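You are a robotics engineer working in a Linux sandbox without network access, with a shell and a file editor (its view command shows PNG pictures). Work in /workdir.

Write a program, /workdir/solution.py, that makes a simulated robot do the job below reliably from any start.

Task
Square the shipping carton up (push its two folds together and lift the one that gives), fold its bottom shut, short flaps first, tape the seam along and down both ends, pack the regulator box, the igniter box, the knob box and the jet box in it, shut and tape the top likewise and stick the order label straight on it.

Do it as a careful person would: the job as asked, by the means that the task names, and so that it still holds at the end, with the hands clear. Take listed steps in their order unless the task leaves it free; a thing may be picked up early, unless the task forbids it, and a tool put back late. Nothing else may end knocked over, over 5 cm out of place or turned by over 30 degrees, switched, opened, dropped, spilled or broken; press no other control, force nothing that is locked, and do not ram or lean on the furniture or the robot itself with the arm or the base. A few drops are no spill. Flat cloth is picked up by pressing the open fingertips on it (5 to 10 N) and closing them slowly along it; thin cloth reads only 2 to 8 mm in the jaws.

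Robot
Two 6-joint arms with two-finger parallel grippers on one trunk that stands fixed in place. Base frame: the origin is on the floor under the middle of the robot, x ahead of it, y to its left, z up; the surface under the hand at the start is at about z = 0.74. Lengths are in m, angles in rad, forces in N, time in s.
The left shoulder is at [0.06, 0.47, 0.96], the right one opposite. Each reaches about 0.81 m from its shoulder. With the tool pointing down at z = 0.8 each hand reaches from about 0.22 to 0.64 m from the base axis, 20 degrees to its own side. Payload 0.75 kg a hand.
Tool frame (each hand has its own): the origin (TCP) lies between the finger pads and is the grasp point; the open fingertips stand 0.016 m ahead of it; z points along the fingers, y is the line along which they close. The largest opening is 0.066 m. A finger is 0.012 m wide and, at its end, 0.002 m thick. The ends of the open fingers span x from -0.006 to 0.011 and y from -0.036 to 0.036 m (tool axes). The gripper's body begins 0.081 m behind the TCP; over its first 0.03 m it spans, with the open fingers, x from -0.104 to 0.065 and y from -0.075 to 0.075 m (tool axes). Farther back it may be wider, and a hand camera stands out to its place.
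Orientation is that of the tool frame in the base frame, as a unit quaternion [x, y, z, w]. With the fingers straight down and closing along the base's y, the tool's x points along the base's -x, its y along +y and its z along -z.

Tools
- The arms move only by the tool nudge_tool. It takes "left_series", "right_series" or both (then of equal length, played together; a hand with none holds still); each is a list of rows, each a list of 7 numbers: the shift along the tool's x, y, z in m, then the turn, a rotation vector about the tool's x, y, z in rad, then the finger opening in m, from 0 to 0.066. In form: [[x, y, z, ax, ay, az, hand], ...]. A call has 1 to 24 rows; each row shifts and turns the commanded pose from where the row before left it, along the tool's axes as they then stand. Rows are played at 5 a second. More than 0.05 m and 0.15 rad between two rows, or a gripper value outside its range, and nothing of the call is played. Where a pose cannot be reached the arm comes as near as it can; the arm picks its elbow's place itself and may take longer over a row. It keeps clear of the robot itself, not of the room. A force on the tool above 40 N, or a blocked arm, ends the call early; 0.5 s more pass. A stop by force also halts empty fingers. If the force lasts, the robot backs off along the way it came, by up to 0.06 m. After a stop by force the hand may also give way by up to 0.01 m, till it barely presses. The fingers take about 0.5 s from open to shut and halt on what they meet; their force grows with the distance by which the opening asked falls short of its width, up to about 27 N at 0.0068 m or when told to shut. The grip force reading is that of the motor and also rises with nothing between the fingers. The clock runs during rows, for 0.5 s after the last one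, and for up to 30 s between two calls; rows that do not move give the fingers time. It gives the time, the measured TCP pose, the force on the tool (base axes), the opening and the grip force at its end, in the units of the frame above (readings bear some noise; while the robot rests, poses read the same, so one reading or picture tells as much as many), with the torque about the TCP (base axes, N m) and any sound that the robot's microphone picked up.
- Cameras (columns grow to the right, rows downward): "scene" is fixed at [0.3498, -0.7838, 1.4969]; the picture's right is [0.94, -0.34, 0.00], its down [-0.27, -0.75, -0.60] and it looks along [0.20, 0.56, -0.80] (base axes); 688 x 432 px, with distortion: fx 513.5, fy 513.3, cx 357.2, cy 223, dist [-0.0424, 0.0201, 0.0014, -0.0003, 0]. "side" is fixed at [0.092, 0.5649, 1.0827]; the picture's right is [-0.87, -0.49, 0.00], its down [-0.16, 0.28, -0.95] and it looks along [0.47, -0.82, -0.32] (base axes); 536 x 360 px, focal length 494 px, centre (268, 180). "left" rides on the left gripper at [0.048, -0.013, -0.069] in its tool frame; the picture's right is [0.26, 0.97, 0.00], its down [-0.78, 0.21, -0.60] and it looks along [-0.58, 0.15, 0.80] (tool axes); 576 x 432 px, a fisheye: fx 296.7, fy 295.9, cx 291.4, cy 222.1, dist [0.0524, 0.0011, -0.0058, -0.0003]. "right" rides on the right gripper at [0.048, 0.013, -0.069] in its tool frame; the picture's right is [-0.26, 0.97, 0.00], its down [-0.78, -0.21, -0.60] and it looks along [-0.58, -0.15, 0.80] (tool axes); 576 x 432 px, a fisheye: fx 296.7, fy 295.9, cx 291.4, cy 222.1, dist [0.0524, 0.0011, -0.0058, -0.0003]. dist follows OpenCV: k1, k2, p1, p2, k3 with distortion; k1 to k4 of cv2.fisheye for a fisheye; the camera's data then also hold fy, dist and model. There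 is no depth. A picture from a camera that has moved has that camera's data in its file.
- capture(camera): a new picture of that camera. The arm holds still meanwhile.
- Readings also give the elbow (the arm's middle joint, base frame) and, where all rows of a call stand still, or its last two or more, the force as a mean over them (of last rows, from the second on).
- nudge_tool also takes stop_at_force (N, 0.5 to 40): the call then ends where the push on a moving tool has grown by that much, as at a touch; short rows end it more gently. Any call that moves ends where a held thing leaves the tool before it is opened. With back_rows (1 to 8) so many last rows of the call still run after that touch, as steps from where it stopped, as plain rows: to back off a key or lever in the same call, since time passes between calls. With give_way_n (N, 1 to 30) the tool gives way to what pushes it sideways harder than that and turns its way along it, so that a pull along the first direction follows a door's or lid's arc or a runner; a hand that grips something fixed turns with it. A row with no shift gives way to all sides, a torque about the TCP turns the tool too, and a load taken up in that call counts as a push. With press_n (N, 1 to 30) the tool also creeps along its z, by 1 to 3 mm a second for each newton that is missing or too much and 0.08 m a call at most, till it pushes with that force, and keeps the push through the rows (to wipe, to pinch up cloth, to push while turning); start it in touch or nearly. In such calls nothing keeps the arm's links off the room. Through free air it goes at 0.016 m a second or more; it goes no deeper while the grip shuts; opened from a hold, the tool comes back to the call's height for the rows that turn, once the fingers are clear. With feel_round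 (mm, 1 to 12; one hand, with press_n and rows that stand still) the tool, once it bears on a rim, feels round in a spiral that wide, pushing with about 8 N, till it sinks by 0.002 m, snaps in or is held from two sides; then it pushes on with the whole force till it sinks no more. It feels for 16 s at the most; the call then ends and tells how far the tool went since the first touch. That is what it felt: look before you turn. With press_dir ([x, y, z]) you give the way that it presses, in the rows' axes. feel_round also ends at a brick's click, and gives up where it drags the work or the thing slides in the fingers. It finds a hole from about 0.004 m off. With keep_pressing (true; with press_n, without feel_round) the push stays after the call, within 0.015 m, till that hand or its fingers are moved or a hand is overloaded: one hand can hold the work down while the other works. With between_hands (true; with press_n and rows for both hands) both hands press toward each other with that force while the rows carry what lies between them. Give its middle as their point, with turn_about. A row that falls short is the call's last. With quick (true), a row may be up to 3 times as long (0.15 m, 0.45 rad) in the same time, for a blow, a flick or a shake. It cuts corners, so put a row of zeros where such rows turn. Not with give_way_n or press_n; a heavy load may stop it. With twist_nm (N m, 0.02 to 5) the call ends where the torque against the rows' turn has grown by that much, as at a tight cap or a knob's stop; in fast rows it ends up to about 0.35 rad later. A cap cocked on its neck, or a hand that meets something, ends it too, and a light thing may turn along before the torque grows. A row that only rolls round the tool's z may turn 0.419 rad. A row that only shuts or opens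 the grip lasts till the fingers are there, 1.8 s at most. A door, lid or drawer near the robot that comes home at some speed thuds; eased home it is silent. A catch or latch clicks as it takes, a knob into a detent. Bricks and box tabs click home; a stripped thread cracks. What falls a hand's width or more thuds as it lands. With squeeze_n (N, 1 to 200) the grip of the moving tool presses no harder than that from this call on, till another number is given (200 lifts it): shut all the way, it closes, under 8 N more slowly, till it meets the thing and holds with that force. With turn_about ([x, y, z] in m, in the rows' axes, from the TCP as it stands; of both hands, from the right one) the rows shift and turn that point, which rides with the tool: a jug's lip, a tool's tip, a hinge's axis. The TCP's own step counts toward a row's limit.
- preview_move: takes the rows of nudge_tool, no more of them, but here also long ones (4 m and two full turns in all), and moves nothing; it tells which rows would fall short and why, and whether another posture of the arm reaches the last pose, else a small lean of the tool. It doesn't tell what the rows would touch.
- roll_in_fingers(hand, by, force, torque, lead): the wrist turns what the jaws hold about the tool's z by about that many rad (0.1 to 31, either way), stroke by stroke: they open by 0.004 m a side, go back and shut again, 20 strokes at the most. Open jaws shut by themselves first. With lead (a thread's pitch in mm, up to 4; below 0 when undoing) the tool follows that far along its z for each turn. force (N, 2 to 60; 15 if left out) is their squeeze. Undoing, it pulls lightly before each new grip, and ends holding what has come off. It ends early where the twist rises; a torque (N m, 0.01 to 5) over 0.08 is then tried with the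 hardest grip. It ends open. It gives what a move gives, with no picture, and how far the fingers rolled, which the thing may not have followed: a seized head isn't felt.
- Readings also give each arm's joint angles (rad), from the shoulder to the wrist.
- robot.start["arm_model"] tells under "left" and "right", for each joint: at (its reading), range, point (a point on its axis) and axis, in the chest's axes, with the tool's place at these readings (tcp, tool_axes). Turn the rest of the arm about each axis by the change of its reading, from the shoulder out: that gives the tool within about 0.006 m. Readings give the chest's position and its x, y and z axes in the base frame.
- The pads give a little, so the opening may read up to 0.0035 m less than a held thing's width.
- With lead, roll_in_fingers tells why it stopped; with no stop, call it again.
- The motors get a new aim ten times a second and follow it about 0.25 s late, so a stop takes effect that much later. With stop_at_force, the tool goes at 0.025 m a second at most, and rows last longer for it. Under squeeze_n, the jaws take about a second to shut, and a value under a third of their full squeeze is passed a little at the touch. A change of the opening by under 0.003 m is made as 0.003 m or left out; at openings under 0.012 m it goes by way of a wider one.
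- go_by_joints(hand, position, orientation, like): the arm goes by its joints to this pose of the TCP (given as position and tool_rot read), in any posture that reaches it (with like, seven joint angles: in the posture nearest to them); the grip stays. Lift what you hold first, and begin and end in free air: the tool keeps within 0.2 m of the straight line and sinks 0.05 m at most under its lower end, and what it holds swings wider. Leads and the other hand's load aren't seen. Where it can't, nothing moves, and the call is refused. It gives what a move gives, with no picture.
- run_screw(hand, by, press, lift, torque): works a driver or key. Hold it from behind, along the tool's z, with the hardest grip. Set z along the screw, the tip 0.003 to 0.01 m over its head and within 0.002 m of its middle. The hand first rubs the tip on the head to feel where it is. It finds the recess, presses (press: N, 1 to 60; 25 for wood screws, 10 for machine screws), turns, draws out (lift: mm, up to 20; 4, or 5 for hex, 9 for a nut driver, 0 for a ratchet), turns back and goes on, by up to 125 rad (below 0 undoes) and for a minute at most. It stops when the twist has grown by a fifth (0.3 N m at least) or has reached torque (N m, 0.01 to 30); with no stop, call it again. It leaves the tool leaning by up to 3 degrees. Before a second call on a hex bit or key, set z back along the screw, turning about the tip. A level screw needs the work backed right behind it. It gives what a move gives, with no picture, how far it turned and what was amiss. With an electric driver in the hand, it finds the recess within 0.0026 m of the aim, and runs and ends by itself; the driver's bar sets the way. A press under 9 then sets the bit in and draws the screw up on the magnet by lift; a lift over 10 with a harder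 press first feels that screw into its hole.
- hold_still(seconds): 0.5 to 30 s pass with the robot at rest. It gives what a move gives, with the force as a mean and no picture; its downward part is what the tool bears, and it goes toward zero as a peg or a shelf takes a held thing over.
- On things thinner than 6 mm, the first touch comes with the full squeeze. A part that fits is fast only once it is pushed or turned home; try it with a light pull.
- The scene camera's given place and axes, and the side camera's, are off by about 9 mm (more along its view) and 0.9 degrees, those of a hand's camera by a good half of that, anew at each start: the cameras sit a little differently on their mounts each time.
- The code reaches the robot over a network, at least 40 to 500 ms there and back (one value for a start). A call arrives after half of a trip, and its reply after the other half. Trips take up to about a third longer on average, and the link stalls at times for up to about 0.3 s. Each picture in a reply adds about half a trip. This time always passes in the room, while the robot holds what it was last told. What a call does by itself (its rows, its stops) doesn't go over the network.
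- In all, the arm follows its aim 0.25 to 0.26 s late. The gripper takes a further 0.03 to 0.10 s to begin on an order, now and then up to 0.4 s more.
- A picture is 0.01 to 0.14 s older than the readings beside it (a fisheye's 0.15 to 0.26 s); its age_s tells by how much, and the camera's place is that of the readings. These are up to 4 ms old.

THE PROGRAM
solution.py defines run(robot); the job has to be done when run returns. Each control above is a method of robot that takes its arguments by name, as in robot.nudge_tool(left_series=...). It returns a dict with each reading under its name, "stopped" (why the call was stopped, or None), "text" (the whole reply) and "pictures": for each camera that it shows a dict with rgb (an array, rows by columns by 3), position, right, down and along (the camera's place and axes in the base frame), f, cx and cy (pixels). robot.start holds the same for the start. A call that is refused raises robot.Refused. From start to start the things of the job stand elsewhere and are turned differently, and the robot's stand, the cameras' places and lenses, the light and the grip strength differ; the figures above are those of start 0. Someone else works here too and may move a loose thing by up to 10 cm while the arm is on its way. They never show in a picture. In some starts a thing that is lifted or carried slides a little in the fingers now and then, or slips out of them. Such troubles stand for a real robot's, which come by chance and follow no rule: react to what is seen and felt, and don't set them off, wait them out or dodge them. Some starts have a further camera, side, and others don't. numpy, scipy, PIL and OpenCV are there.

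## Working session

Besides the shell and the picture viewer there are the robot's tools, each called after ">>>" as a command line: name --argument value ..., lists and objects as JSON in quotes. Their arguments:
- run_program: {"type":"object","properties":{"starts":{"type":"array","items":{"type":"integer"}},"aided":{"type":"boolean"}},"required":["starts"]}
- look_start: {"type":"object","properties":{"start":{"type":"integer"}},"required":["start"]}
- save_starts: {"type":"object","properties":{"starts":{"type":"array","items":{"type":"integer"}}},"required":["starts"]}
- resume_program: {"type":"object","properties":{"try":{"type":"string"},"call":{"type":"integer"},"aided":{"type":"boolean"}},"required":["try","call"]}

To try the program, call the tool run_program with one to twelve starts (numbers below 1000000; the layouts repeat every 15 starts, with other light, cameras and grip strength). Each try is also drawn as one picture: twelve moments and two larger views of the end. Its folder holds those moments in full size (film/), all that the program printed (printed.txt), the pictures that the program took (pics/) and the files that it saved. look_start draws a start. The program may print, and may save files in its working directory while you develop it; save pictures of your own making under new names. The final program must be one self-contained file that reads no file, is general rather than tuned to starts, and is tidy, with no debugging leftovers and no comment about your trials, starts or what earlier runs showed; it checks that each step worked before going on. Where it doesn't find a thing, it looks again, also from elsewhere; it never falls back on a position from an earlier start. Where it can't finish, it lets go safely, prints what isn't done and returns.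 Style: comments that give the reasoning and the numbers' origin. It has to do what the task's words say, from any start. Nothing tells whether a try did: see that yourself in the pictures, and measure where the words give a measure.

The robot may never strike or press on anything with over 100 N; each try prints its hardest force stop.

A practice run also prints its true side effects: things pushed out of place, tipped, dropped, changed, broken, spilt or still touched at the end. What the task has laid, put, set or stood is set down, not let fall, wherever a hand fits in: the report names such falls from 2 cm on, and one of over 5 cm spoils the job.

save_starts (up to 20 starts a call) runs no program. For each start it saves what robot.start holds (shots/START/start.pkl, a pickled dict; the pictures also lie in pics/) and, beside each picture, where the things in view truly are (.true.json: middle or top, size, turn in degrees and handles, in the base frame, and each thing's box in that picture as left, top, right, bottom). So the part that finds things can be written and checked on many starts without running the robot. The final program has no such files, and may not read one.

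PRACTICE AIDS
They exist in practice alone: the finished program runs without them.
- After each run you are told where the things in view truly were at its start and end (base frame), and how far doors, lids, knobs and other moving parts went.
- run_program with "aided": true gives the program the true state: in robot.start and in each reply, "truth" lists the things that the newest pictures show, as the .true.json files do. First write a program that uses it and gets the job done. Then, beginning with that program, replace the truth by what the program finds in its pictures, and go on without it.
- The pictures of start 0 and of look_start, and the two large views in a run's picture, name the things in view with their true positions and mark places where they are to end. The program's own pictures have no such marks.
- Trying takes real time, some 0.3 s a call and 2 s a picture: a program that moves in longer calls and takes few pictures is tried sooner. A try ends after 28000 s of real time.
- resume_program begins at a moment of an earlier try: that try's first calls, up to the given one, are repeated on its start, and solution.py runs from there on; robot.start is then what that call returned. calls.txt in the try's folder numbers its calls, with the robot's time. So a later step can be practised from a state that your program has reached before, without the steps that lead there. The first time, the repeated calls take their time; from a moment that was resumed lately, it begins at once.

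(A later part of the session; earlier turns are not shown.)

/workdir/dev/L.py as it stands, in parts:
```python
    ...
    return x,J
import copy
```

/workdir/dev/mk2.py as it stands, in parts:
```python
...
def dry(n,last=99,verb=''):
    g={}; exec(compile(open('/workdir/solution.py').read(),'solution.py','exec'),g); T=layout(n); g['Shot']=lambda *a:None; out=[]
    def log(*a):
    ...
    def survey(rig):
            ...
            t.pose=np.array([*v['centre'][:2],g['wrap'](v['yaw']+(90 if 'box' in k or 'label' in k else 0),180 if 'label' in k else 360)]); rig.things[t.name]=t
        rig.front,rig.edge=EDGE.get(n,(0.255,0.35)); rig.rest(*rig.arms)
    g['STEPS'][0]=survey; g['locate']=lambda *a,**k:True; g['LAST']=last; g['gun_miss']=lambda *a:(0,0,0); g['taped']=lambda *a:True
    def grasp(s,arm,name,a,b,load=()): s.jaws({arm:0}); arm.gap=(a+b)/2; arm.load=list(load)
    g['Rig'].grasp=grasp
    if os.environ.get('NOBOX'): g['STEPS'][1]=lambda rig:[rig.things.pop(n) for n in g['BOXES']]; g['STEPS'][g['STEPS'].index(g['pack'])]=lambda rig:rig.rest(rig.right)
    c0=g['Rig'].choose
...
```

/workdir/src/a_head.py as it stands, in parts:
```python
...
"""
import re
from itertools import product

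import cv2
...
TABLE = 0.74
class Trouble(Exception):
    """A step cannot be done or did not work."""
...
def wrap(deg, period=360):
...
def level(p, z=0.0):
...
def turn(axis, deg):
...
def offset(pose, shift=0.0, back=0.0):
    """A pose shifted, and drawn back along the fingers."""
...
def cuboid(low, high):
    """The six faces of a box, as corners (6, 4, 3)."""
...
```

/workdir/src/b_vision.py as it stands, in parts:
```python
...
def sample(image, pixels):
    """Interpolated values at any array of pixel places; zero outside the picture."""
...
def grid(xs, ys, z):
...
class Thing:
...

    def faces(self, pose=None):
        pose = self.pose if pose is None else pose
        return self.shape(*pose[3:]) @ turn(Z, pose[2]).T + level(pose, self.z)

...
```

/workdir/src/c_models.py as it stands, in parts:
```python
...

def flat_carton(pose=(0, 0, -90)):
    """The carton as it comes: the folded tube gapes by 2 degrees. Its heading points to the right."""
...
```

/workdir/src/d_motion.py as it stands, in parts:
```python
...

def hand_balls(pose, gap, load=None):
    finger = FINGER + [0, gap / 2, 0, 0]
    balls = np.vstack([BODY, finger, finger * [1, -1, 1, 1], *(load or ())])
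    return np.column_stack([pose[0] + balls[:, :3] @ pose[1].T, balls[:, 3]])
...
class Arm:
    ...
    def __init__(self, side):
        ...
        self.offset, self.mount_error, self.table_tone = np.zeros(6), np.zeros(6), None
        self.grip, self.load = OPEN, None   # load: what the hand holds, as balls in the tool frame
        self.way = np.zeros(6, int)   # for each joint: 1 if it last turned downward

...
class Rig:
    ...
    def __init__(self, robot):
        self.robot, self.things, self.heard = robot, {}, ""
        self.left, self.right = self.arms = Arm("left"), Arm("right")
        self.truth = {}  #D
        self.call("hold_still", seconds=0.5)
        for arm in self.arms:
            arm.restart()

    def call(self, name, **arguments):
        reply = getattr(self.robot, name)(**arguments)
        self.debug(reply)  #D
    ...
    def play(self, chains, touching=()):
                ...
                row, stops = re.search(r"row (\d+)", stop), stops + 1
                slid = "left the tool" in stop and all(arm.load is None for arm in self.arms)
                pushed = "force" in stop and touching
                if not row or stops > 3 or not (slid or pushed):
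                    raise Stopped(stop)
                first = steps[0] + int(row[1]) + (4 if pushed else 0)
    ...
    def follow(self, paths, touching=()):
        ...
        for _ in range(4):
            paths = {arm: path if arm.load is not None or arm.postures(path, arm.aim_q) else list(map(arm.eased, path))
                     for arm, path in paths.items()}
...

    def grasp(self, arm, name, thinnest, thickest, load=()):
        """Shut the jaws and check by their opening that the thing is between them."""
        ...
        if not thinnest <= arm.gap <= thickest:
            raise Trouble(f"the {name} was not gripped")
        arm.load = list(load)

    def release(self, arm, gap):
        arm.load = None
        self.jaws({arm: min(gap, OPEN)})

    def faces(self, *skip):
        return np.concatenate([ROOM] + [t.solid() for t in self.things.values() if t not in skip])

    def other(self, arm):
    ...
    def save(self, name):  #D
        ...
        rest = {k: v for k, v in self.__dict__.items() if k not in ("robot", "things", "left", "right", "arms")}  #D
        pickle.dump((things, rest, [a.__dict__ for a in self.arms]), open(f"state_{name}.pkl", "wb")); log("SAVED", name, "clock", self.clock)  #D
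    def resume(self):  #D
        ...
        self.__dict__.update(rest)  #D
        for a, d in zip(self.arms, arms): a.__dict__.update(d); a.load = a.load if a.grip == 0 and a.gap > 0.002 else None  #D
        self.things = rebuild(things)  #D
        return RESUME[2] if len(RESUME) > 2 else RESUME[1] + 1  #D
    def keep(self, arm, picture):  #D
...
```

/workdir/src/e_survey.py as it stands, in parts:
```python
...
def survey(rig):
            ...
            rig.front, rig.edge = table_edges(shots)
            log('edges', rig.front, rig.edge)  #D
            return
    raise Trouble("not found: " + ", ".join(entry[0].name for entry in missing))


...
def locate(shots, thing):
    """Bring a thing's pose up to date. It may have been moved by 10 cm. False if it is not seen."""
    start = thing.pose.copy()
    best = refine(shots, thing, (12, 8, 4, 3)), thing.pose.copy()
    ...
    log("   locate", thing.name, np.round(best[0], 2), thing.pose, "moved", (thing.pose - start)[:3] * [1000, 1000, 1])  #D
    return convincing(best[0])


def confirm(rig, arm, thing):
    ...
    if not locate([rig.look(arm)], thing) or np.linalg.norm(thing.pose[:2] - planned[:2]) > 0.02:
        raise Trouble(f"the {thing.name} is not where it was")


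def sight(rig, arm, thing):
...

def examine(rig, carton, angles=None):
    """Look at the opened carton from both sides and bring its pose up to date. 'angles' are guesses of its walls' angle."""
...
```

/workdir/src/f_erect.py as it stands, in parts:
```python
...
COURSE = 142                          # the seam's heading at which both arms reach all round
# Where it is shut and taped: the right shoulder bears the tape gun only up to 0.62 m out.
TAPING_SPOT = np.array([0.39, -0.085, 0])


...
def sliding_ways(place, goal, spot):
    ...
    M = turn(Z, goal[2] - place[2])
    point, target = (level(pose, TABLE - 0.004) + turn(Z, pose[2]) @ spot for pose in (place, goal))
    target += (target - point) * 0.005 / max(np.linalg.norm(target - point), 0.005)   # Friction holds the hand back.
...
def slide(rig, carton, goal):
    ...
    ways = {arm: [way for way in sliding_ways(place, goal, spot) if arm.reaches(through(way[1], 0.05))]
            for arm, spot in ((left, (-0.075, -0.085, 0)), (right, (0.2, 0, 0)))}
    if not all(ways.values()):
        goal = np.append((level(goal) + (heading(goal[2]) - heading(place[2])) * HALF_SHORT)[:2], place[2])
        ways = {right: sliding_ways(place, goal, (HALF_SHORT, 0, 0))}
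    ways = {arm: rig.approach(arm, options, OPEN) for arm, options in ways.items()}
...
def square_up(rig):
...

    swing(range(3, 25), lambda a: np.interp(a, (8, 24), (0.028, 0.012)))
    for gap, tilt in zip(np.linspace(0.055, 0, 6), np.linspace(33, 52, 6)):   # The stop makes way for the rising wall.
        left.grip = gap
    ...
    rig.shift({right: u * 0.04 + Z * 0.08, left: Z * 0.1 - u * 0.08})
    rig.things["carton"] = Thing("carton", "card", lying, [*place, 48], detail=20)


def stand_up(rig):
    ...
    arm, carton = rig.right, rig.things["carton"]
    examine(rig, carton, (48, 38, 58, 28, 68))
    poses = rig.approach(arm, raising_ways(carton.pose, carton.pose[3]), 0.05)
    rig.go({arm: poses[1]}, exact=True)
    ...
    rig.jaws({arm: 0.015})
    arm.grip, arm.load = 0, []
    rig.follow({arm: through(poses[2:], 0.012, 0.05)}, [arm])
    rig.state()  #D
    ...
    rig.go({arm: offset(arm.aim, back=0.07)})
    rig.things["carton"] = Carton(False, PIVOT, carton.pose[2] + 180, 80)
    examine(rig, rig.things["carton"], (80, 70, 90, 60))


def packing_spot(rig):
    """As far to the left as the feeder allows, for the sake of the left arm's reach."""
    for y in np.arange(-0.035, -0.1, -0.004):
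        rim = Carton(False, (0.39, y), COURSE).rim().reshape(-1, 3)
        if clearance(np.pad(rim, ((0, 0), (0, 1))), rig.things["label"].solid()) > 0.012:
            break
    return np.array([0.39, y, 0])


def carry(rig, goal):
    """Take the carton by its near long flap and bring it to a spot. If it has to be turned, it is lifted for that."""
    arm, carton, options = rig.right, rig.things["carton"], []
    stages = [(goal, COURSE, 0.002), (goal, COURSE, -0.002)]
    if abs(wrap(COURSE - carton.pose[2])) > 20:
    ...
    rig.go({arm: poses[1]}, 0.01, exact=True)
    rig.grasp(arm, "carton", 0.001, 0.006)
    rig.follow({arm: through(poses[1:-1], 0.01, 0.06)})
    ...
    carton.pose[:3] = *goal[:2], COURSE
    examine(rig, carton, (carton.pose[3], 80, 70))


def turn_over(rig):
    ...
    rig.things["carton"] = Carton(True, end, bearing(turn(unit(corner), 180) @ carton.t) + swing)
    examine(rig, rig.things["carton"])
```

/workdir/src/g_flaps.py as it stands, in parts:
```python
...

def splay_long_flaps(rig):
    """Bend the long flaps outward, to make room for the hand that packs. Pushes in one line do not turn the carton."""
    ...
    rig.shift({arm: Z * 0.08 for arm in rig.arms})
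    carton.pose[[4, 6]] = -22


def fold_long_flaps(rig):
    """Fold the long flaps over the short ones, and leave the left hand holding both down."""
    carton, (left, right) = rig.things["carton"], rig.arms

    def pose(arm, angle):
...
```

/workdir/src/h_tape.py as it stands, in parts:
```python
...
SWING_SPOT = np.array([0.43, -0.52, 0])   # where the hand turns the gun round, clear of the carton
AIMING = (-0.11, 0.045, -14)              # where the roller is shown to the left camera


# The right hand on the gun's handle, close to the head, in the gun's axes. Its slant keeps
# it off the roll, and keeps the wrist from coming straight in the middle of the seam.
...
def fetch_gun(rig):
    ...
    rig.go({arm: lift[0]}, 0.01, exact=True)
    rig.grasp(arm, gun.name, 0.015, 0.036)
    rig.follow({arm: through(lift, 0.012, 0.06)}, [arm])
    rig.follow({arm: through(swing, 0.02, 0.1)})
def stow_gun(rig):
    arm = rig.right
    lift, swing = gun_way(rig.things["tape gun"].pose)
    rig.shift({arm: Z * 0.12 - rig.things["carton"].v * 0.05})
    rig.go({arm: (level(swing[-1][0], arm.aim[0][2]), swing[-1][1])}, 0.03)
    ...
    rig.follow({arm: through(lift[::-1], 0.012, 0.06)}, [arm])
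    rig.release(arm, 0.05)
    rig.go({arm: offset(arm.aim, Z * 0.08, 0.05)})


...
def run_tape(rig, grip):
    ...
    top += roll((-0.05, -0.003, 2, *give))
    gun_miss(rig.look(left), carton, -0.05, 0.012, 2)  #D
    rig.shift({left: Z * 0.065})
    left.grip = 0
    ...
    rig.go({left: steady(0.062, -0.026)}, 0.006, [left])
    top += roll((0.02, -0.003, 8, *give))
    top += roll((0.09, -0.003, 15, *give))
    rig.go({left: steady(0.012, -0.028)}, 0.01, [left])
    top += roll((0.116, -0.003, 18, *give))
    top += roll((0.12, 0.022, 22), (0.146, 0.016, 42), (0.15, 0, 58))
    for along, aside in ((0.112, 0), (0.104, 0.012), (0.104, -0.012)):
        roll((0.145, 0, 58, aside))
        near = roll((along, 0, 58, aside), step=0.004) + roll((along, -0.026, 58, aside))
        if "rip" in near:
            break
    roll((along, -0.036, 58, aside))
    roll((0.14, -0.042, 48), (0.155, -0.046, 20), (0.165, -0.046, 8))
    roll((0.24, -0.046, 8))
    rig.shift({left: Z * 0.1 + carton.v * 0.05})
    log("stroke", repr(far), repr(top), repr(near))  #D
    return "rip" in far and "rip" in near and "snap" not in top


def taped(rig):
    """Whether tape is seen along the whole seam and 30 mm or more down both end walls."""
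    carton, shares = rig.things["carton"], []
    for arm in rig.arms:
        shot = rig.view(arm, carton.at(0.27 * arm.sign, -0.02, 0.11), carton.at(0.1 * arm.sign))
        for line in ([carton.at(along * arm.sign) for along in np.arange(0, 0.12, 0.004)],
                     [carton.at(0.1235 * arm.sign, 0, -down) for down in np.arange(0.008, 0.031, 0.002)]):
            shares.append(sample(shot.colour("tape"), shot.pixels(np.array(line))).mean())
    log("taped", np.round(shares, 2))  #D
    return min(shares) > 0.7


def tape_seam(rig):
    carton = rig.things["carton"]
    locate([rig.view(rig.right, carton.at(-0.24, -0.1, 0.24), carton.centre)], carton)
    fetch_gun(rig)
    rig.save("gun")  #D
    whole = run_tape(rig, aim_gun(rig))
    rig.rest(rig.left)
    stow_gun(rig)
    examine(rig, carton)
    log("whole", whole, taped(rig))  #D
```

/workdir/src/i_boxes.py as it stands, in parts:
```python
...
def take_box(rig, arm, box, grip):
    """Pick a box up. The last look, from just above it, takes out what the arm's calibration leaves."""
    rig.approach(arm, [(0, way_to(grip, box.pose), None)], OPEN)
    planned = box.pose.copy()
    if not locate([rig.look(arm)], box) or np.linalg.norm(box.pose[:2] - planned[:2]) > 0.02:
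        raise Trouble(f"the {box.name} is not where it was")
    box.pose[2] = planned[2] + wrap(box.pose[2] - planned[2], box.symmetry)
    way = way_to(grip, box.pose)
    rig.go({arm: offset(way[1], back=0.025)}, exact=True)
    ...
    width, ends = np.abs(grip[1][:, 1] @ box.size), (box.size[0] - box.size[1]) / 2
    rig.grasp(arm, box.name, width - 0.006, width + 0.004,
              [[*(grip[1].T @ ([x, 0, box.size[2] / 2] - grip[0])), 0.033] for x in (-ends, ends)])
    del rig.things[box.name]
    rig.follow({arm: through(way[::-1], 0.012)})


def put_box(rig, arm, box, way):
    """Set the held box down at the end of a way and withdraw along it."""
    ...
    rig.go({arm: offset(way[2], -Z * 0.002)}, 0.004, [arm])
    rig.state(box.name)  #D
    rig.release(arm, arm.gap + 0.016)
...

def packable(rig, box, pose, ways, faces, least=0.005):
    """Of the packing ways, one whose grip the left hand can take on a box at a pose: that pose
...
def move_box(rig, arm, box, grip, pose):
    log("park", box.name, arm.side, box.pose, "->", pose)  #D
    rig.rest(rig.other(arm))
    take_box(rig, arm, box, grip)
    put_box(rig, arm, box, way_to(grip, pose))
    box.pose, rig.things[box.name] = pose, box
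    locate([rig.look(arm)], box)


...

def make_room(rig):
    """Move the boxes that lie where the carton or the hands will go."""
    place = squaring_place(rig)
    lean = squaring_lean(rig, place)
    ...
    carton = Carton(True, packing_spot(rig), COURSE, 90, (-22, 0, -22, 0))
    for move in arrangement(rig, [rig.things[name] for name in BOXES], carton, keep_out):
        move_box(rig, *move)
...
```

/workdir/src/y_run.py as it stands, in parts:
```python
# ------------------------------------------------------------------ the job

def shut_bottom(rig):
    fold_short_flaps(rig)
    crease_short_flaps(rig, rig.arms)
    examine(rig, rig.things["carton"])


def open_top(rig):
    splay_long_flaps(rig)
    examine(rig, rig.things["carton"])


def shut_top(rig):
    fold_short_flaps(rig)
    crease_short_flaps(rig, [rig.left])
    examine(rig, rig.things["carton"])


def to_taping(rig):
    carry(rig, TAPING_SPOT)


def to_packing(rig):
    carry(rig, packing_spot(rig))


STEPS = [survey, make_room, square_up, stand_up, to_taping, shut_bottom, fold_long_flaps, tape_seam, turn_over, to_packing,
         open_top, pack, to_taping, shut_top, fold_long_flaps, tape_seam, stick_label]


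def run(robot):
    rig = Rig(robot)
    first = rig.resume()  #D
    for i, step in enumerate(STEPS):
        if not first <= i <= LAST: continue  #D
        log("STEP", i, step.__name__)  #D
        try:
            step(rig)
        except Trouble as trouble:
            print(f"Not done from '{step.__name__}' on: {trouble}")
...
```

View /tmp/m.png

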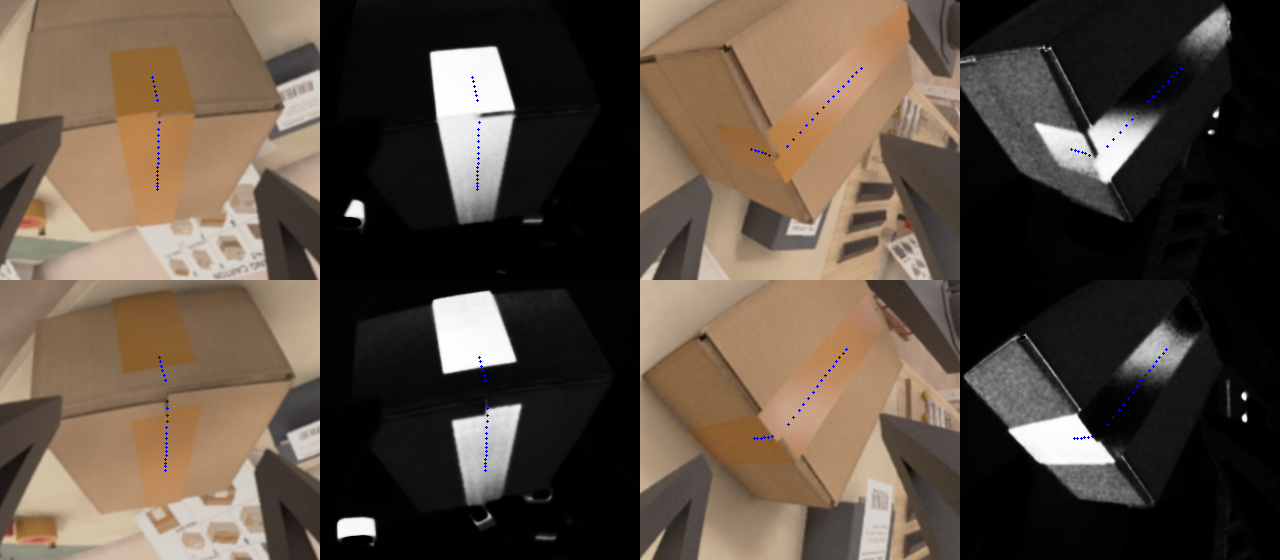

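```bash
cd /workdir; cp -r src /tmp/src_089; python3 - <<'EOF'
def edit(p,*pairs):
    s=open(p).read()
    for a,b in pairs:
        assert s.count(a)==1,(p,a,s.count(a))
        s=s.replace(a,b)
    open(p,'w').write(s)
def cut(p,start,end,new):
    s=open(p).read(); a=s.index(start); b=s.index(end,a) if end else len(s); open(p,'w').write(s[:a]+new+s[b:])

edit('src/a_head.py',('import re\n','import copy\nimport re\n'))
edit('src/b_vision.py',('''    def faces(self, pose=None):
''','''    def altered(self, index, values):
        """A copy with some values of the pose changed."""
        other = copy.copy(self)
        other.pose = self.pose.copy()
        other.pose[index] = values
        return other

    def faces(self, pose=None):
'''))
edit('src/c_models.py',('''def flat_carton(pose''','''def lying_tube(place, angle):
    return Thing("carton", "card", lying, [*place[:3], angle], detail=20)


def flat_carton(pose'''))
edit('src/d_motion.py',
('''        self.grip, self.load = OPEN, None   # load: what the hand holds, as balls in the tool frame
''','''        self.grip, self.held, self.load = OPEN, None, ()   # load: the held thing as balls in the tool frame
'''),
('def hand_balls(pose, gap, load=None):','def hand_balls(pose, gap, load=()):'),('*(load or ())','*load'),
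('''        self.robot, self.things, self.heard = robot, {}, ""
''','''        self.robot, self.things, self.fixed, self.heard = robot, {}, ROOM, ""
        self.front = self.edge = None   # where the table ends toward the robot and toward its left
        self.gun_home, self.strip_whole = None, False
'''),
('''                slid = "left the tool" in stop and all(arm.load is None for arm in self.arms)
''','''                slid = "left the tool" in stop and not any(arm.held for arm in self.arms)
'''),
('''                if not row or stops > 3 or not (slid or pushed):
''','''                for arm in self.arms:
                    if "left the tool" in stop and f"{arm.side} hand" in stop:
                        arm.held, arm.load = None, ()
                if not row or stops > 3 or not (slid or pushed):
'''),
('path if arm.load is not None or arm.postures','path if arm.held or arm.postures'),
('''    def grasp(self, arm, name, thinnest''','''    def grasp(self, arm, thing, thinnest'''),
('''f"the {name} was not gripped")
        arm.load = list(load)
''','''f"the {thing.name} was not gripped")
        arm.held, arm.load = thing, load
'''),
('''        arm.load = None
        self.jaws({arm: min(gap, OPEN)})
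''','''        arm.held, arm.load = None, ()
        self.jaws({arm: min(gap, OPEN)})

    def back_off(self):
        """After a mishap: lower what is still held until it rests on something, let go, and draw both hands away."""
        for arm in self.arms:
            with suppress(Trouble):
                while arm.held and TABLE < arm.aim[0][2] > arm.pose[0][2] - 0.012:
                    self.shift({arm: -Z * 0.012}, step=0.004, touching=[arm])
            self.release(arm, arm.gap + 0.02)
        for arm in self.arms:
            with suppress(Trouble):
                self.go({arm: offset(arm.aim, Z * 0.02, 0.05)}, 0.01)
                self.go({arm: (level(arm.aim[0], max(arm.aim[0][2], 1.03)), arm.aim[1])})
        self.rest(*self.arms)
'''),
('''        return np.concatenate([ROOM] + [t.solid() for t in self.things.values() if t not in skip])
''','''        skip += self.left.held, self.right.held
        return np.concatenate([self.fixed] + [t.solid() for t in self.things.values() if t not in skip])
'''),
('''a.load = a.load if a.grip == 0 and a.gap > 0.002 else None  #D
        self.things = rebuild(things)  #D
''','''a.load = a.load or ()  #D
        self.things = rebuild(things)  #D
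        for a in self.arms: a.held = self.things.get(a.held) if isinstance(a.held, str) else None  #D
'''),
('[a.__dict__ for a in self.arms])',"[dict(a.__dict__, held=a.held and a.held.name) for a in self.arms])"),
)
edit('src/a_head.py',('from itertools import product\n','from contextlib import suppress\nfrom functools import partial\nfrom itertools import product\n'))
edit('src/e_survey.py',
('''            log('edges', rig.front, rig.edge)  #D
''','''            log('edges', rig.front, rig.edge)  #D
            # Racks on the neighbouring bench stand 0.124 high, from 0.07 beyond the edge.
            rig.fixed = np.concatenate([ROOM, cuboid((0.3, rig.edge + 0.07, TABLE), (0.7, rig.edge + 0.3, TABLE + 0.124))])
'''),
('''It may have been moved by 10 cm. False if it is not seen."""''','''It may have been moved by 10 cm.
    Returns by how many the outline's points that fit outnumber the others; 0 if the thing is not seen."""'''),
('''    return convincing(best[0])
''','''    return best[0][1] * (2 - 1 / best[0][0]) if convincing(best[0]) else 0
'''),
('''        raise Trouble(f"the {thing.name} is not where it was")
''','''        raise Trouble(f"the {thing.name} is not where it was")
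    thing.pose[2] = planned[2] + wrap(thing.pose[2] - planned[2], getattr(thing, "symmetry", 360))
'''))
cut('src/e_survey.py','def examine',None,'''def examine(rig, *guesses):
    """Look at the opened carton from both sides, and again from elsewhere if need be.
    Of some guesses at its state, the one that fits best is taken as the carton. Returns it and the shots."""
    middle = guesses[0].faces().mean((0, 1))
    for back, aside, height in ((0.1, 0.24, 0.27), (0.16, 0.2, 0.33), (0.02, 0.28, 0.3)):
        shots = [rig.view(arm, middle + [-back, aside * arm.sign, height], middle) for arm in rig.arms]
        scores = [locate(shots, guess) for guess in guesses]
        log("   scores", np.round(scores))  #D
        if max(scores):
            rig.things["carton"] = guesses[np.argmax(scores)]
            rig.state("truth")  #D
            return rig.things["carton"], shots
    raise Trouble("the carton is not to be made out")


''')
edit('src/f_erect.py',
('''    point, target = (level(pose, TABLE - 0.004) + turn''','''    point, target = (level(pose, TABLE) + turn'''),
('((left, (-0.075, -0.085, 0)), (right, (0.2, 0, 0)))','((left, (-0.075, -0.085, -0.004)), (right, (0.2, 0, 0.002)))'),
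('(HALF_SHORT, 0, 0))}','(HALF_SHORT, 0, -0.002))}'),
('''    swing(range(3, 25), lambda a: np.interp(a, (8, 24), (0.028, 0.012)))
''','''    swing(range(3, 25), lambda a: np.interp(a, (8, 24), (0.03, 0.012)))
    # If the carton has risen whole, still folded, it holds the hand 7 mm farther off the arc. A harder push opens it.
    for push in (0.026, 0.036, None):
        log("lag", round((right.pose[0] - right.aim[0]) @ u * 1000, 1))  #D
        if (right.pose[0] - right.aim[0]) @ u < 0.016:
            break
        if push is None:
            swing(range(24, 1, -2), lambda a: 0.012)
            raise Trouble("the fold does not give")
        swing([24] * 4, lambda a: push)
        swing([24] * 4, lambda a: 0.012)
'''),
('''    rig.things["carton"] = Thing("carton", "card", lying, [*place, 48], detail=20)
''','''    rig.things["carton"] = lying_tube(place, 48)


def squared(rig):
    """Whether the tube stays open far enough for a hand to take its upper flap."""
    place = rig.things["carton"].pose
    carton, _ = examine(rig, *[lying_tube(place, angle) for angle in (48, 36, 60, 24, 3)])
    if carton.pose[3] < 20:
        rig.things["carton"] = flat_carton(carton.pose[:3])
    return carton.pose[3] >= 20
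'''),
('''    examine(rig, carton, (48, 38, 58, 28, 68))
''',''),
('''    arm.grip, arm.load = 0, []
''','''    arm.grip, arm.held = 0, carton
'''),
('''    rig.things["carton"] = Carton(False, PIVOT, carton.pose[2] + 180, 80)
    examine(rig, rig.things["carton"], (80, 70, 90, 60))
''','''    rig.things["carton"] = Carton(False, PIVOT, carton.pose[2] + 180, 80)


def stands(rig):
    carton = rig.things["carton"]
    if isinstance(carton, Carton):
        guesses = [carton, carton.altered(3, 65), lying_tube(carton.pose - [0, 0, 180, 0, 0, 0, 0, 0], 48)]
    else:
        guesses = [carton, Carton(False, PIVOT, carton.pose[2] + 180, 80)]
    return isinstance(examine(rig, *guesses)[0], Carton)
'''),
('def carry(rig, goal):','def carry(rig, spot):'),
('''    arm, carton, options = rig.right, rig.things["carton"], []
    stages''','''    arm, carton, goal, options = rig.right, rig.things["carton"], spot(rig), []
    stages'''),
('rig.grasp(arm, "carton", ','rig.grasp(arm, carton, '),
('''    examine(rig, carton, (carton.pose[3], 80, 70))
''','''

def stands_at(rig, spot):
    carton = rig.things["carton"]
    carton, _ = examine(rig, carton, carton.altered(3, carton.pose[3] - 10))
    return np.linalg.norm(level(carton.pose) - spot(rig)) < 0.018 and abs(wrap(carton.pose[2] - COURSE)) < 6
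'''),
('''# Where it is shut and taped: the right shoulder bears the tape gun only up to 0.62 m out.
TAPING_SPOT = np.array([0.39, -0.085, 0])
''',''),
('''def packing_spot(rig):''','''def taping_spot(rig):
    """The right shoulder bears the tape gun only up to 0.62 m out. From here both ends of the seam need 0.58."""
    return np.array([0.39, -0.085, 0])


def packing_spot(rig):'''),
('''    examine(rig, rig.things["carton"])
''','''

def is_upright(rig):
    carton = rig.things["carton"]
    other = Carton(not carton.upright, carton.pose, carton.pose[2], 90, [90 * carton.upright] * 4)
    return examine(rig, carton, other)[0].upright
'''))
edit('src/g_flaps.py',
('''def splay_long_flaps(rig):''','''def shut_short_flaps(rig):
    fold_short_flaps(rig)
    crease_short_flaps(rig, [rig.left] if rig.things["carton"].upright else rig.arms)


def short_flaps_in(rig):
    """A short flap that has stayed up shows in the carton's outline."""
    carton = rig.things["carton"]
    folded = carton.altered([5, 7], (87, 51 if carton.upright else 87))
    guesses = folded, folded.altered(5, 5), folded.altered(7, 5), folded.altered([5, 7], 5)
    return examine(rig, *guesses)[0].pose[[5, 7]].min() > 30


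def splay_long_flaps(rig):'''),
('''    carton.pose[[4, 6]] = -22
''','''    carton.pose[[4, 6]] = -22


def long_flaps_out(rig):
    carton = rig.things["carton"]
    return examine(rig, carton.altered([4, 6], -22), carton.altered([4, 6], 0))[0].pose[[4, 6]].max() < -10
'''))
edit('src/h_tape.py',
('rig.grasp(arm, gun.name, 0.015, 0.036)\n','''rig.grasp(arm, gun, 0.015, 0.036)
    if rig.gun_home is None:   # It is set already if the gun has slipped away from its place.
        rig.gun_home = gun.pose.copy()
'''),
('''    lift, swing = gun_way(rig.things["tape gun"].pose)
''','''    lift, swing = gun_way(rig.gun_home)
'''),
('''    rig.release(arm, 0.05)
''','''    rig.release(arm, 0.05)
    rig.things["tape gun"].pose, rig.gun_home = rig.gun_home, None
'''),
('''    gun_miss(rig.look(left), carton, -0.05, 0.012, 2)  #D
''',''))
cut('src/h_tape.py','    top += roll((0.02,',None,'''    top += roll((0.02, -0.003, 8, *give))
    top += roll((0.116, -0.003, 18, *give))
    top += roll((0.12, 0.022, 22), (0.146, 0.018, 42), (0.15, 0.008, 58))
    rig.go({left: steady(0.012, -0.028)}, 0.01, [left])   # In line with the push, so that the carton does not turn.
    for along in (0.1, 0.09, 0.08):
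        sag = 0.6 * (0.119 - along)
        near = roll((along, sag, 58), step=0.004) + roll((along, sag - 0.012, 58))
        if "rip" in near:
            break
    roll((along, sag - 0.036, 58))
    roll((0.14, -0.042, 48), (0.155, -0.046, 20), (0.165, -0.046, 8))
    roll((0.24, -0.046, 8))
    log("stroke", *[h.replace("heard:", "") + " |" for h in (far, top, near)])  #D
    return "rip" in far and "rip" in near and "snap" not in top + near


def seal(rig):
    """Fold the long flaps and tape them. Whatever happens meanwhile, the gun goes back to its place."""
    carton, rig.strip_whole = rig.things["carton"], False
    fold_long_flaps(rig)
    locate([rig.view(rig.right, carton.at(-0.24, -0.1, 0.24), carton.centre)], carton)
    fetch_gun(rig)
    rig.save("gun")  #D
    try:
        rig.strip_whole = run_tape(rig, aim_gun(rig))
    finally:
        rig.shift({rig.left: Z * 0.1 + carton.v * 0.05})
        rig.rest(rig.left)
        if rig.right.held:
            stow_gun(rig)


def sealed(rig):
    """Whether one strip of tape is seen along the whole seam and 30 mm or more down both end walls.
    Glare hides its colour from some sides, so each spot counts by the shot that shows it best."""
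    carton = rig.things["carton"]
    carton, shots = examine(rig, carton.altered(slice(4, 8), 90), carton.altered(slice(4, 8), (50, 90, 50, 90)))
    lines = [([carton.at(along) for along in np.arange(-0.116, 0.117, 0.004)], shots)]
    for arm in rig.arms:
        shots.append(rig.view(arm, carton.at(0.27 * arm.sign, -0.02, 0.11), carton.at(0.1 * arm.sign)))
        lines.append(([carton.at(0.1235 * arm.sign, 0, -down) for down in np.arange(0.01, 0.031, 0.002)], shots[-1:]))
    shares = [(np.max([sample(shot.colour("tape"), shot.pixels(np.array(line))) for shot in seeing], axis=0) > 0.5).mean()
              for line, seeing in lines]
    log("taped", np.round(shares, 2), rig.strip_whole)  #D
    return rig.strip_whole and min(shares) > 0.7


''')
edit('src/h_tape.py',('''              # where the roller is shown to the left camera


''','''              # where the roller is shown to the left camera

'''))
edit('src/i_boxes.py',
('''    """Pick a box up. The last look, from just above it, takes out what the arm's calibration leaves."""
''',''),
('''    planned = box.pose.copy()
    if not locate([rig.look(arm)], box) or np.linalg.norm(box.pose[:2] - planned[:2]) > 0.02:
        raise Trouble(f"the {box.name} is not where it was")
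    box.pose[2] = planned[2] + wrap(box.pose[2] - planned[2], box.symmetry)
''','''    confirm(rig, arm, box)
'''),
('rig.grasp(arm, box.name, ','rig.grasp(arm, box, '),
('''    del rig.things[box.name]
''',''),
('def put_box(rig, arm, box, way):','def put_box(rig, arm, way):'),
('rig.state(box.name)','rig.state(arm.held.name)'),
('''def packable(''','''def bring_box(rig, arm, box, grip, way):
    """Take a box to the end of a way. If that fails with the box in hand, it is put back where it lay."""
    rig.rest(rig.other(arm))
    take_box(rig, arm, box, grip)
    try:
        put_box(rig, arm, way)
    finally:
        if arm.held:
            put_box(rig, arm, way_to(grip, box.pose))


def packable('''),
('''    rig.rest(rig.other(arm))
    take_box(rig, arm, box, grip)
    put_box(rig, arm, box, way_to(grip, pose))
    box.pose, rig.things[box.name] = pose, box
    locate([rig.look(arm)], box)
''','''    bring_box(rig, arm, box, grip, way_to(grip, pose))
    box.pose = pose
    confirm(rig, arm, box)


def loose_boxes(rig):
    return [rig.things[name] for name in PACKING if name in rig.things]


def review_boxes(rig):
    """Bring the poses of the boxes on the table up to date."""
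    middle = np.mean([box.centre for box in loose_boxes(rig)], axis=0)
    shots = [rig.view(rig.left, middle + [-0.06, 0.05, 0.33], middle)]
    for box in loose_boxes(rig):
        if not locate(shots, box) and not convincing(find(shots, box, BOX_ZONE, 90)):
            sight(rig, rig.left, box)
'''),
('''def make_room(rig):
    """Move the boxes that lie where the carton or the hands will go."""
''','''def clearing_moves(rig):
    """Moves for the boxes that lie where the carton or the hands will go."""
'''))
cut('src/i_boxes.py','    for move in arrangement(rig, [rig.things[name] for name in BOXES]',None,'''    return arrangement(rig, loose_boxes(rig), carton, keep_out)


def make_room(rig):
    for move in clearing_moves(rig):
        move_box(rig, *move)


def has_room(rig):
    review_boxes(rig)
    return not clearing_moves(rig)


def pack(rig, name):
    box, carton = rig.things[name], rig.things["carton"]
    for move in arrangement(rig, loose_boxes(rig), carton, np.zeros((1, 4))):
        move_box(rig, *move)
    how = packable(rig, box, box.pose, packing_ways(rig, box, carton), surroundings(rig, box), 0.002)
    if not how:
        raise Trouble(f"the {name} cannot be packed from where it lies")
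    box.pose, grip, way = how
    bring_box(rig, rig.left, box, grip, way)


def packed(rig, name):
    """Whether the box's colour shows inside the carton. Its label may take up half of its top."""
    box, (carton, _) = rig.things[name], examine(rig, rig.things["carton"])
    shot = rig.view(rig.left, carton.at(0.04, 0.01, 0.2), carton.centre)
    inside = grid(np.arange(-0.11, 0.11, 0.002), np.arange(-0.075, 0.075, 0.002), 0) @ carton.axes.T + carton.centre
    area = (sample(shot.colour(box.colour), shot.pixels(inside)) > 0.5).sum() * 0.002**2
    log("packed", name, round(area / (box.size[0] * box.size[1]), 2))  #D
    if area > 0.2 * box.size[0] * box.size[1]:
        del rig.things[name]
    else:
        review_boxes(rig)
    return name not in rig.things


''')
edit('src/j_label.py',('''    rig.rest(*rig.arms)
''','''

def labelled(rig):
    """Whether the label lies on the carton's top, within 5 degrees of straight. If it is still in the feeder, it is tried again."""
    carton, _ = examine(rig, rig.things["carton"])
    stuck = Thing("label", "paper", label_shape, [*carton.at(0, 0.044)[:2], carton.pose[2]], carton.at()[2])
    shot = rig.view(rig.left, stuck.centre + [-0.06, 0.06, 0.22], stuck.centre)
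    if not locate([shot], stuck) or np.linalg.norm(stuck.centre - carton.at()) > 0.1:
        return False
    askew = abs(wrap(stuck.pose[2] - carton.pose[2], 180))
    log("askew", askew)  #D
    if askew > 5:
        print(f"The label is {askew:.0f} degrees off straight; it cannot be lifted again.")
    return True
'''))
open('src/y_run.py','w').write('''# ------------------------------------------------------------------ the job

def given(*functions, **arguments):
    return [partial(function, **arguments) for function in functions]


# Each step with the check that looks whether it has worked. A check also brings the things' poses up to date.
JOB = [("find the things", survey, lambda rig: rig.edge is not None),
       ("make room", make_room, has_room),
       ("square the carton", square_up, squared),
       ("stand it bottom up", stand_up, stands),
       ("place it for taping", *given(carry, stands_at, spot=taping_spot)),
       ("fold the short bottom flaps", shut_short_flaps, short_flaps_in),
       ("shut and tape the bottom", seal, sealed),
       ("turn the carton over", turn_over, is_upright),
       ("place it for packing", *given(carry, stands_at, spot=packing_spot)),
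       ("open its top wide", splay_long_flaps, long_flaps_out),
       *[(f"pack the {name}", *given(pack, packed, name=name)) for name in PACKING],
       ("place it for taping again", *given(carry, stands_at, spot=taping_spot)),
       ("fold the short top flaps", shut_short_flaps, short_flaps_in),
       ("shut and tape the top", seal, sealed),
       ("stick the label on", stick_label, labelled)]
ATTEMPTS = 5


def accomplish(rig, name, step, check):
    """Do a step until its check holds. Things may be moved or slip meanwhile, so a mishap only leads to a new look."""
    for _ in range(ATTEMPTS):
        try:
            step(rig)
        except Trouble as trouble:
            print(f"Mishap in '{name}': {trouble}")
            log("MISHAP", trouble)  #D
            rig.back_off()
        if check(rig):
            return
        log("AGAIN", name); print("again:", name)  #D
    raise Trouble(f"it did not work in {ATTEMPTS} attempts")


def run(robot):
    rig = Rig(robot)
    first = rig.resume()  #D
    for i, entry in enumerate(JOB):
        if not first <= i <= LAST: continue  #D
        log("STEP", i, entry[0])  #D
        try:
            accomplish(rig, *entry)
        except (Trouble, robot.Refused) as trouble:
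            print(f"Gave up: {trouble}. Not done:", "; ".join(name for name, _, _ in JOB[i:]))
            log("TROUBLE", trouble)  #D
            with suppress(Trouble, robot.Refused):
                rig.back_off()
            return
        rig.save(i)  #D
    rig.rest(*rig.arms)
RESUME, LAST = None, 99  #D
''')
edit('dev/mk2.py',("g['STEPS'][0]=survey; g['locate']=lambda *a,**k:True;","g['JOB'][0]=('s',survey,lambda rig:True); g['locate']=lambda *a,**k:1; g['sample']=lambda im,px:np.ones(px.shape[:-1]); g['ATTEMPTS']=1; g['run_tape0']=g['run_tape']; g['run_tape']=lambda *a:g['run_tape0'](*a) or True;"),
("g['Shot']=lambda *a:None;","g['Shot']=lambda *a:type('S',(),dict(colour=lambda *a:0,pixels=lambda s,p:p[...,:2]))();"),
("def grasp(s,arm,name,a,b,load=()): s.jaws({arm:0}); arm.gap=(a+b)/2; arm.load=list(load)","def grasp(s,arm,t,a,b,load=()): s.jaws({arm:0}); arm.gap=(a+b)/2; arm.held,arm.load=t,load"),
("rig.front,rig.edge=EDGE.get(n,(0.255,0.35));","rig.front,rig.edge=EDGE.get(n,(0.255,0.35)); rig.fixed=np.concatenate([g['ROOM'],g['cuboid']((0.3,rig.edge+0.07,0.74),(0.7,rig.edge+0.3,0.864))]);"),
("""g['STEPS'][1]=lambda rig:[rig.things.pop(n) for n in g['BOXES']]; g['STEPS'][g['STEPS'].index(g['pack'])]=lambda rig:rig.rest(rig.right)""","""g['JOB'][1]=('b',lambda rig:[rig.things.pop(n) for n in g['BOXES']],lambda rig:True); g['JOB'][10:14]=[]"""))
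EOF
cat dev/mock.py | head -30; cat dev/edges.json; dev/cfg None 99;  WHY=1 python3 dev/mk2.py '[13,0]' 99 'NO CHAIN' | tail -30
```

```text
import sys,numpy as np,pickle,os
from scipy.spatial.transform import Rotation as Rot
class Mock:
    """kinematics only: plays rows exactly"""
    class Refused(Exception): pass
    def __init__(s,g,q=None,truth=None):
        s.g=g; s.t=0; s.truth=truth; s.q=q or {'left':np.array([0.955,0.532,0.946,0,1.677,0.953]),'right':np.array([0.583,0.257,1.456,0,1.44,0.579])}
        s.P={k:g['forward'](k,v) for k,v in s.q.items()}; s.gap={'left':0.066,'right':0.066}; s.start=s.reply()
    def reply(s,text=''):
        r={'clock':s.t,'stopped':None,'text':text,'pictures':{}}
        for k in s.q:
            p,R=s.g['forward'](k,s.q[k]); r.update({k+'_position':list(p),k+'_tool_rot':list(Rot.from_matrix(R).as_quat()),k+'_contact_force':[0,0,0],k+'_moment':[0,0,0],k+'_finger_gap':s.gap[k],k+'_gripper_force':0,k+'_joint angles':list(np.insert(s.q[k],2,0))})
        if s.truth: r['truth']=s.truth
        return r
    def nudge_tool(s,**a):
        text=''
        for k in s.q:
            rows=a.get(k+'_series',[]); assert len(rows)<=24
            for row in rows:
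                assert np.linalg.norm(row[:3])<=0.05 and np.linalg.norm(row[3:6])<=0.15 and 0<=row[6]<=0.066,row
                p,R=s.P[k]; s.P[k]=(p+R@row[:3],R@Rot.from_rotvec(row[3:6]).as_matrix()); s.gap[k]=row[6]
                c=s.g['inverse'](k,s.P[k]); q=min(c,key=lambda q:np.abs(q-s.q[k]).sum()) if c else None
                if q is None or np.abs(q-s.q[k]).max()>0.9: print('MOCK out of reach',k,s.P[k][0].round(3),s.q[k].round(1)); text='out of reach'; s.P[k]=(p,R); break
                s.q[k]=q
        s.t+=0.2*len(rows)+0.8
        return s.reply(text)
    def go_by_joints(s,hand,position,orientation,like):
        print('MOCK go_by_joints',hand); s.q[hand]=np.delete(like,2); s.P[hand]=s.g['forward'](hand,s.q[hand]); return s.reply()
    def hold_still(s,seconds): s.t+=seconds; return s.reply()
    def capture(s,camera):
{"0": [0.304, 0.26400000000000007], "1": [0.26399999999999996, 0.46800000000000025], "2": [0.25599999999999995, 0.3160000000000001], "3": [0.25599999999999995, 0.36800000000000016], "4": [0.316, 0.36800000000000016], "5": [0.24799999999999994, 0.3160000000000001], "6": [0.26399999999999996, 0.36400000000000016], "7": [0.26399999999999996, 0.4160000000000002], "8": [0.316, 0.36800000000000016], "9": [0.25599999999999995, 0.36800000000000016], "10": [0.25599999999999995, 0.36800000000000016], "11": [0.26399999999999996, 0.26800000000000007], "12": [0.25999999999999995, 0.36800000000000016], "13": [0.25599999999999995, 0.2760000000000001], "14": [0.25999999999999995, 0.36400000000000016]}layout 13 clock 1285 cpu 15 tight: []
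layout 0 clock 1338 cpu 49 tight: []
```

```bash
cd /workdir; grep -h "^stopped.*left the tool" runs/0[78]*/log.txt | cut -c1-200 | sed 's/row [0-9]*/row N/' | sort | uniq -c | head; dev/cfg None 99 dev/gs.py
```

```text
      1 stopped in row N (left hand): the held thing left the tool; the commanded pose is now the measured one [array([ 1.03,  0.49,  1.35, -0.06,  1.2 ,  2.  ]), array([ 0.66,  0.85,  0.76,  0.1 ,  1.51, -0.
      1 stopped in row N (left hand): the held thing left the tool; the commanded pose is now the measured one [array([ 1.04,  0.3 ,  2.12, -0.78,  0.58,  1.74])]
      1 stopped in row N (left hand): the held thing left the tool; the commanded pose is now the measured one [array([ 1.04,  0.47,  1.4 , -0.06,  1.17,  2.02]), array([ 0.66,  0.84,  0.76,  0.1 ,  1.49, -0.
      1 stopped in row N (left hand): the held thing left the tool; the commanded pose is now the measured one [array([ 1.04,  0.47,  1.4 , -0.06,  1.18,  2.02]), array([ 0.66,  0.84,  0.76,  0.1 ,  1.48, -0.
      1 stopped in row N (left hand): the held thing left the tool; the commanded pose is now the measured one [array([1.05, 0.58, 1.51, 0.03, 0.92, 1.85])]
      1 stopped in row N (left hand): the held thing left the tool; the commanded pose is now the measured one [array([1.06, 0.56, 1.54, 0.04, 0.9 , 1.86])]
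      1 stopped in row N (left hand): the held thing left the tool; the commanded pose is now the measured one [array([1.06, 0.56, 1.56, 0.04, 0.9 , 1.86])]
      1 stopped in row N (left hand): the held thing left the tool; the commanded pose is now the measured one [array([1.09, 0.46, 1.4 , 0.03, 1.13, 2.  ]), array([ 0.68,  0.74,  0.94,  0.02,  1.47, -0.25])]
      1 stopped in row N (left hand): the held thing left the tool; the commanded pose is now the measured one [array([1.09, 0.47, 1.38, 0.03, 1.14, 2.  ]), array([ 0.68,  0.74,  0.93,  0.02,  1.48, -0.24])]
      1 stopped in row N (left hand): the held thing left the tool; the commanded pose is now the measured one [array([1.12, 0.67, 1.04, 0.02, 1.28, 2.02]), array([ 0.58,  0.63,  1.13,  0.02,  1.4 , -0.33])]
```

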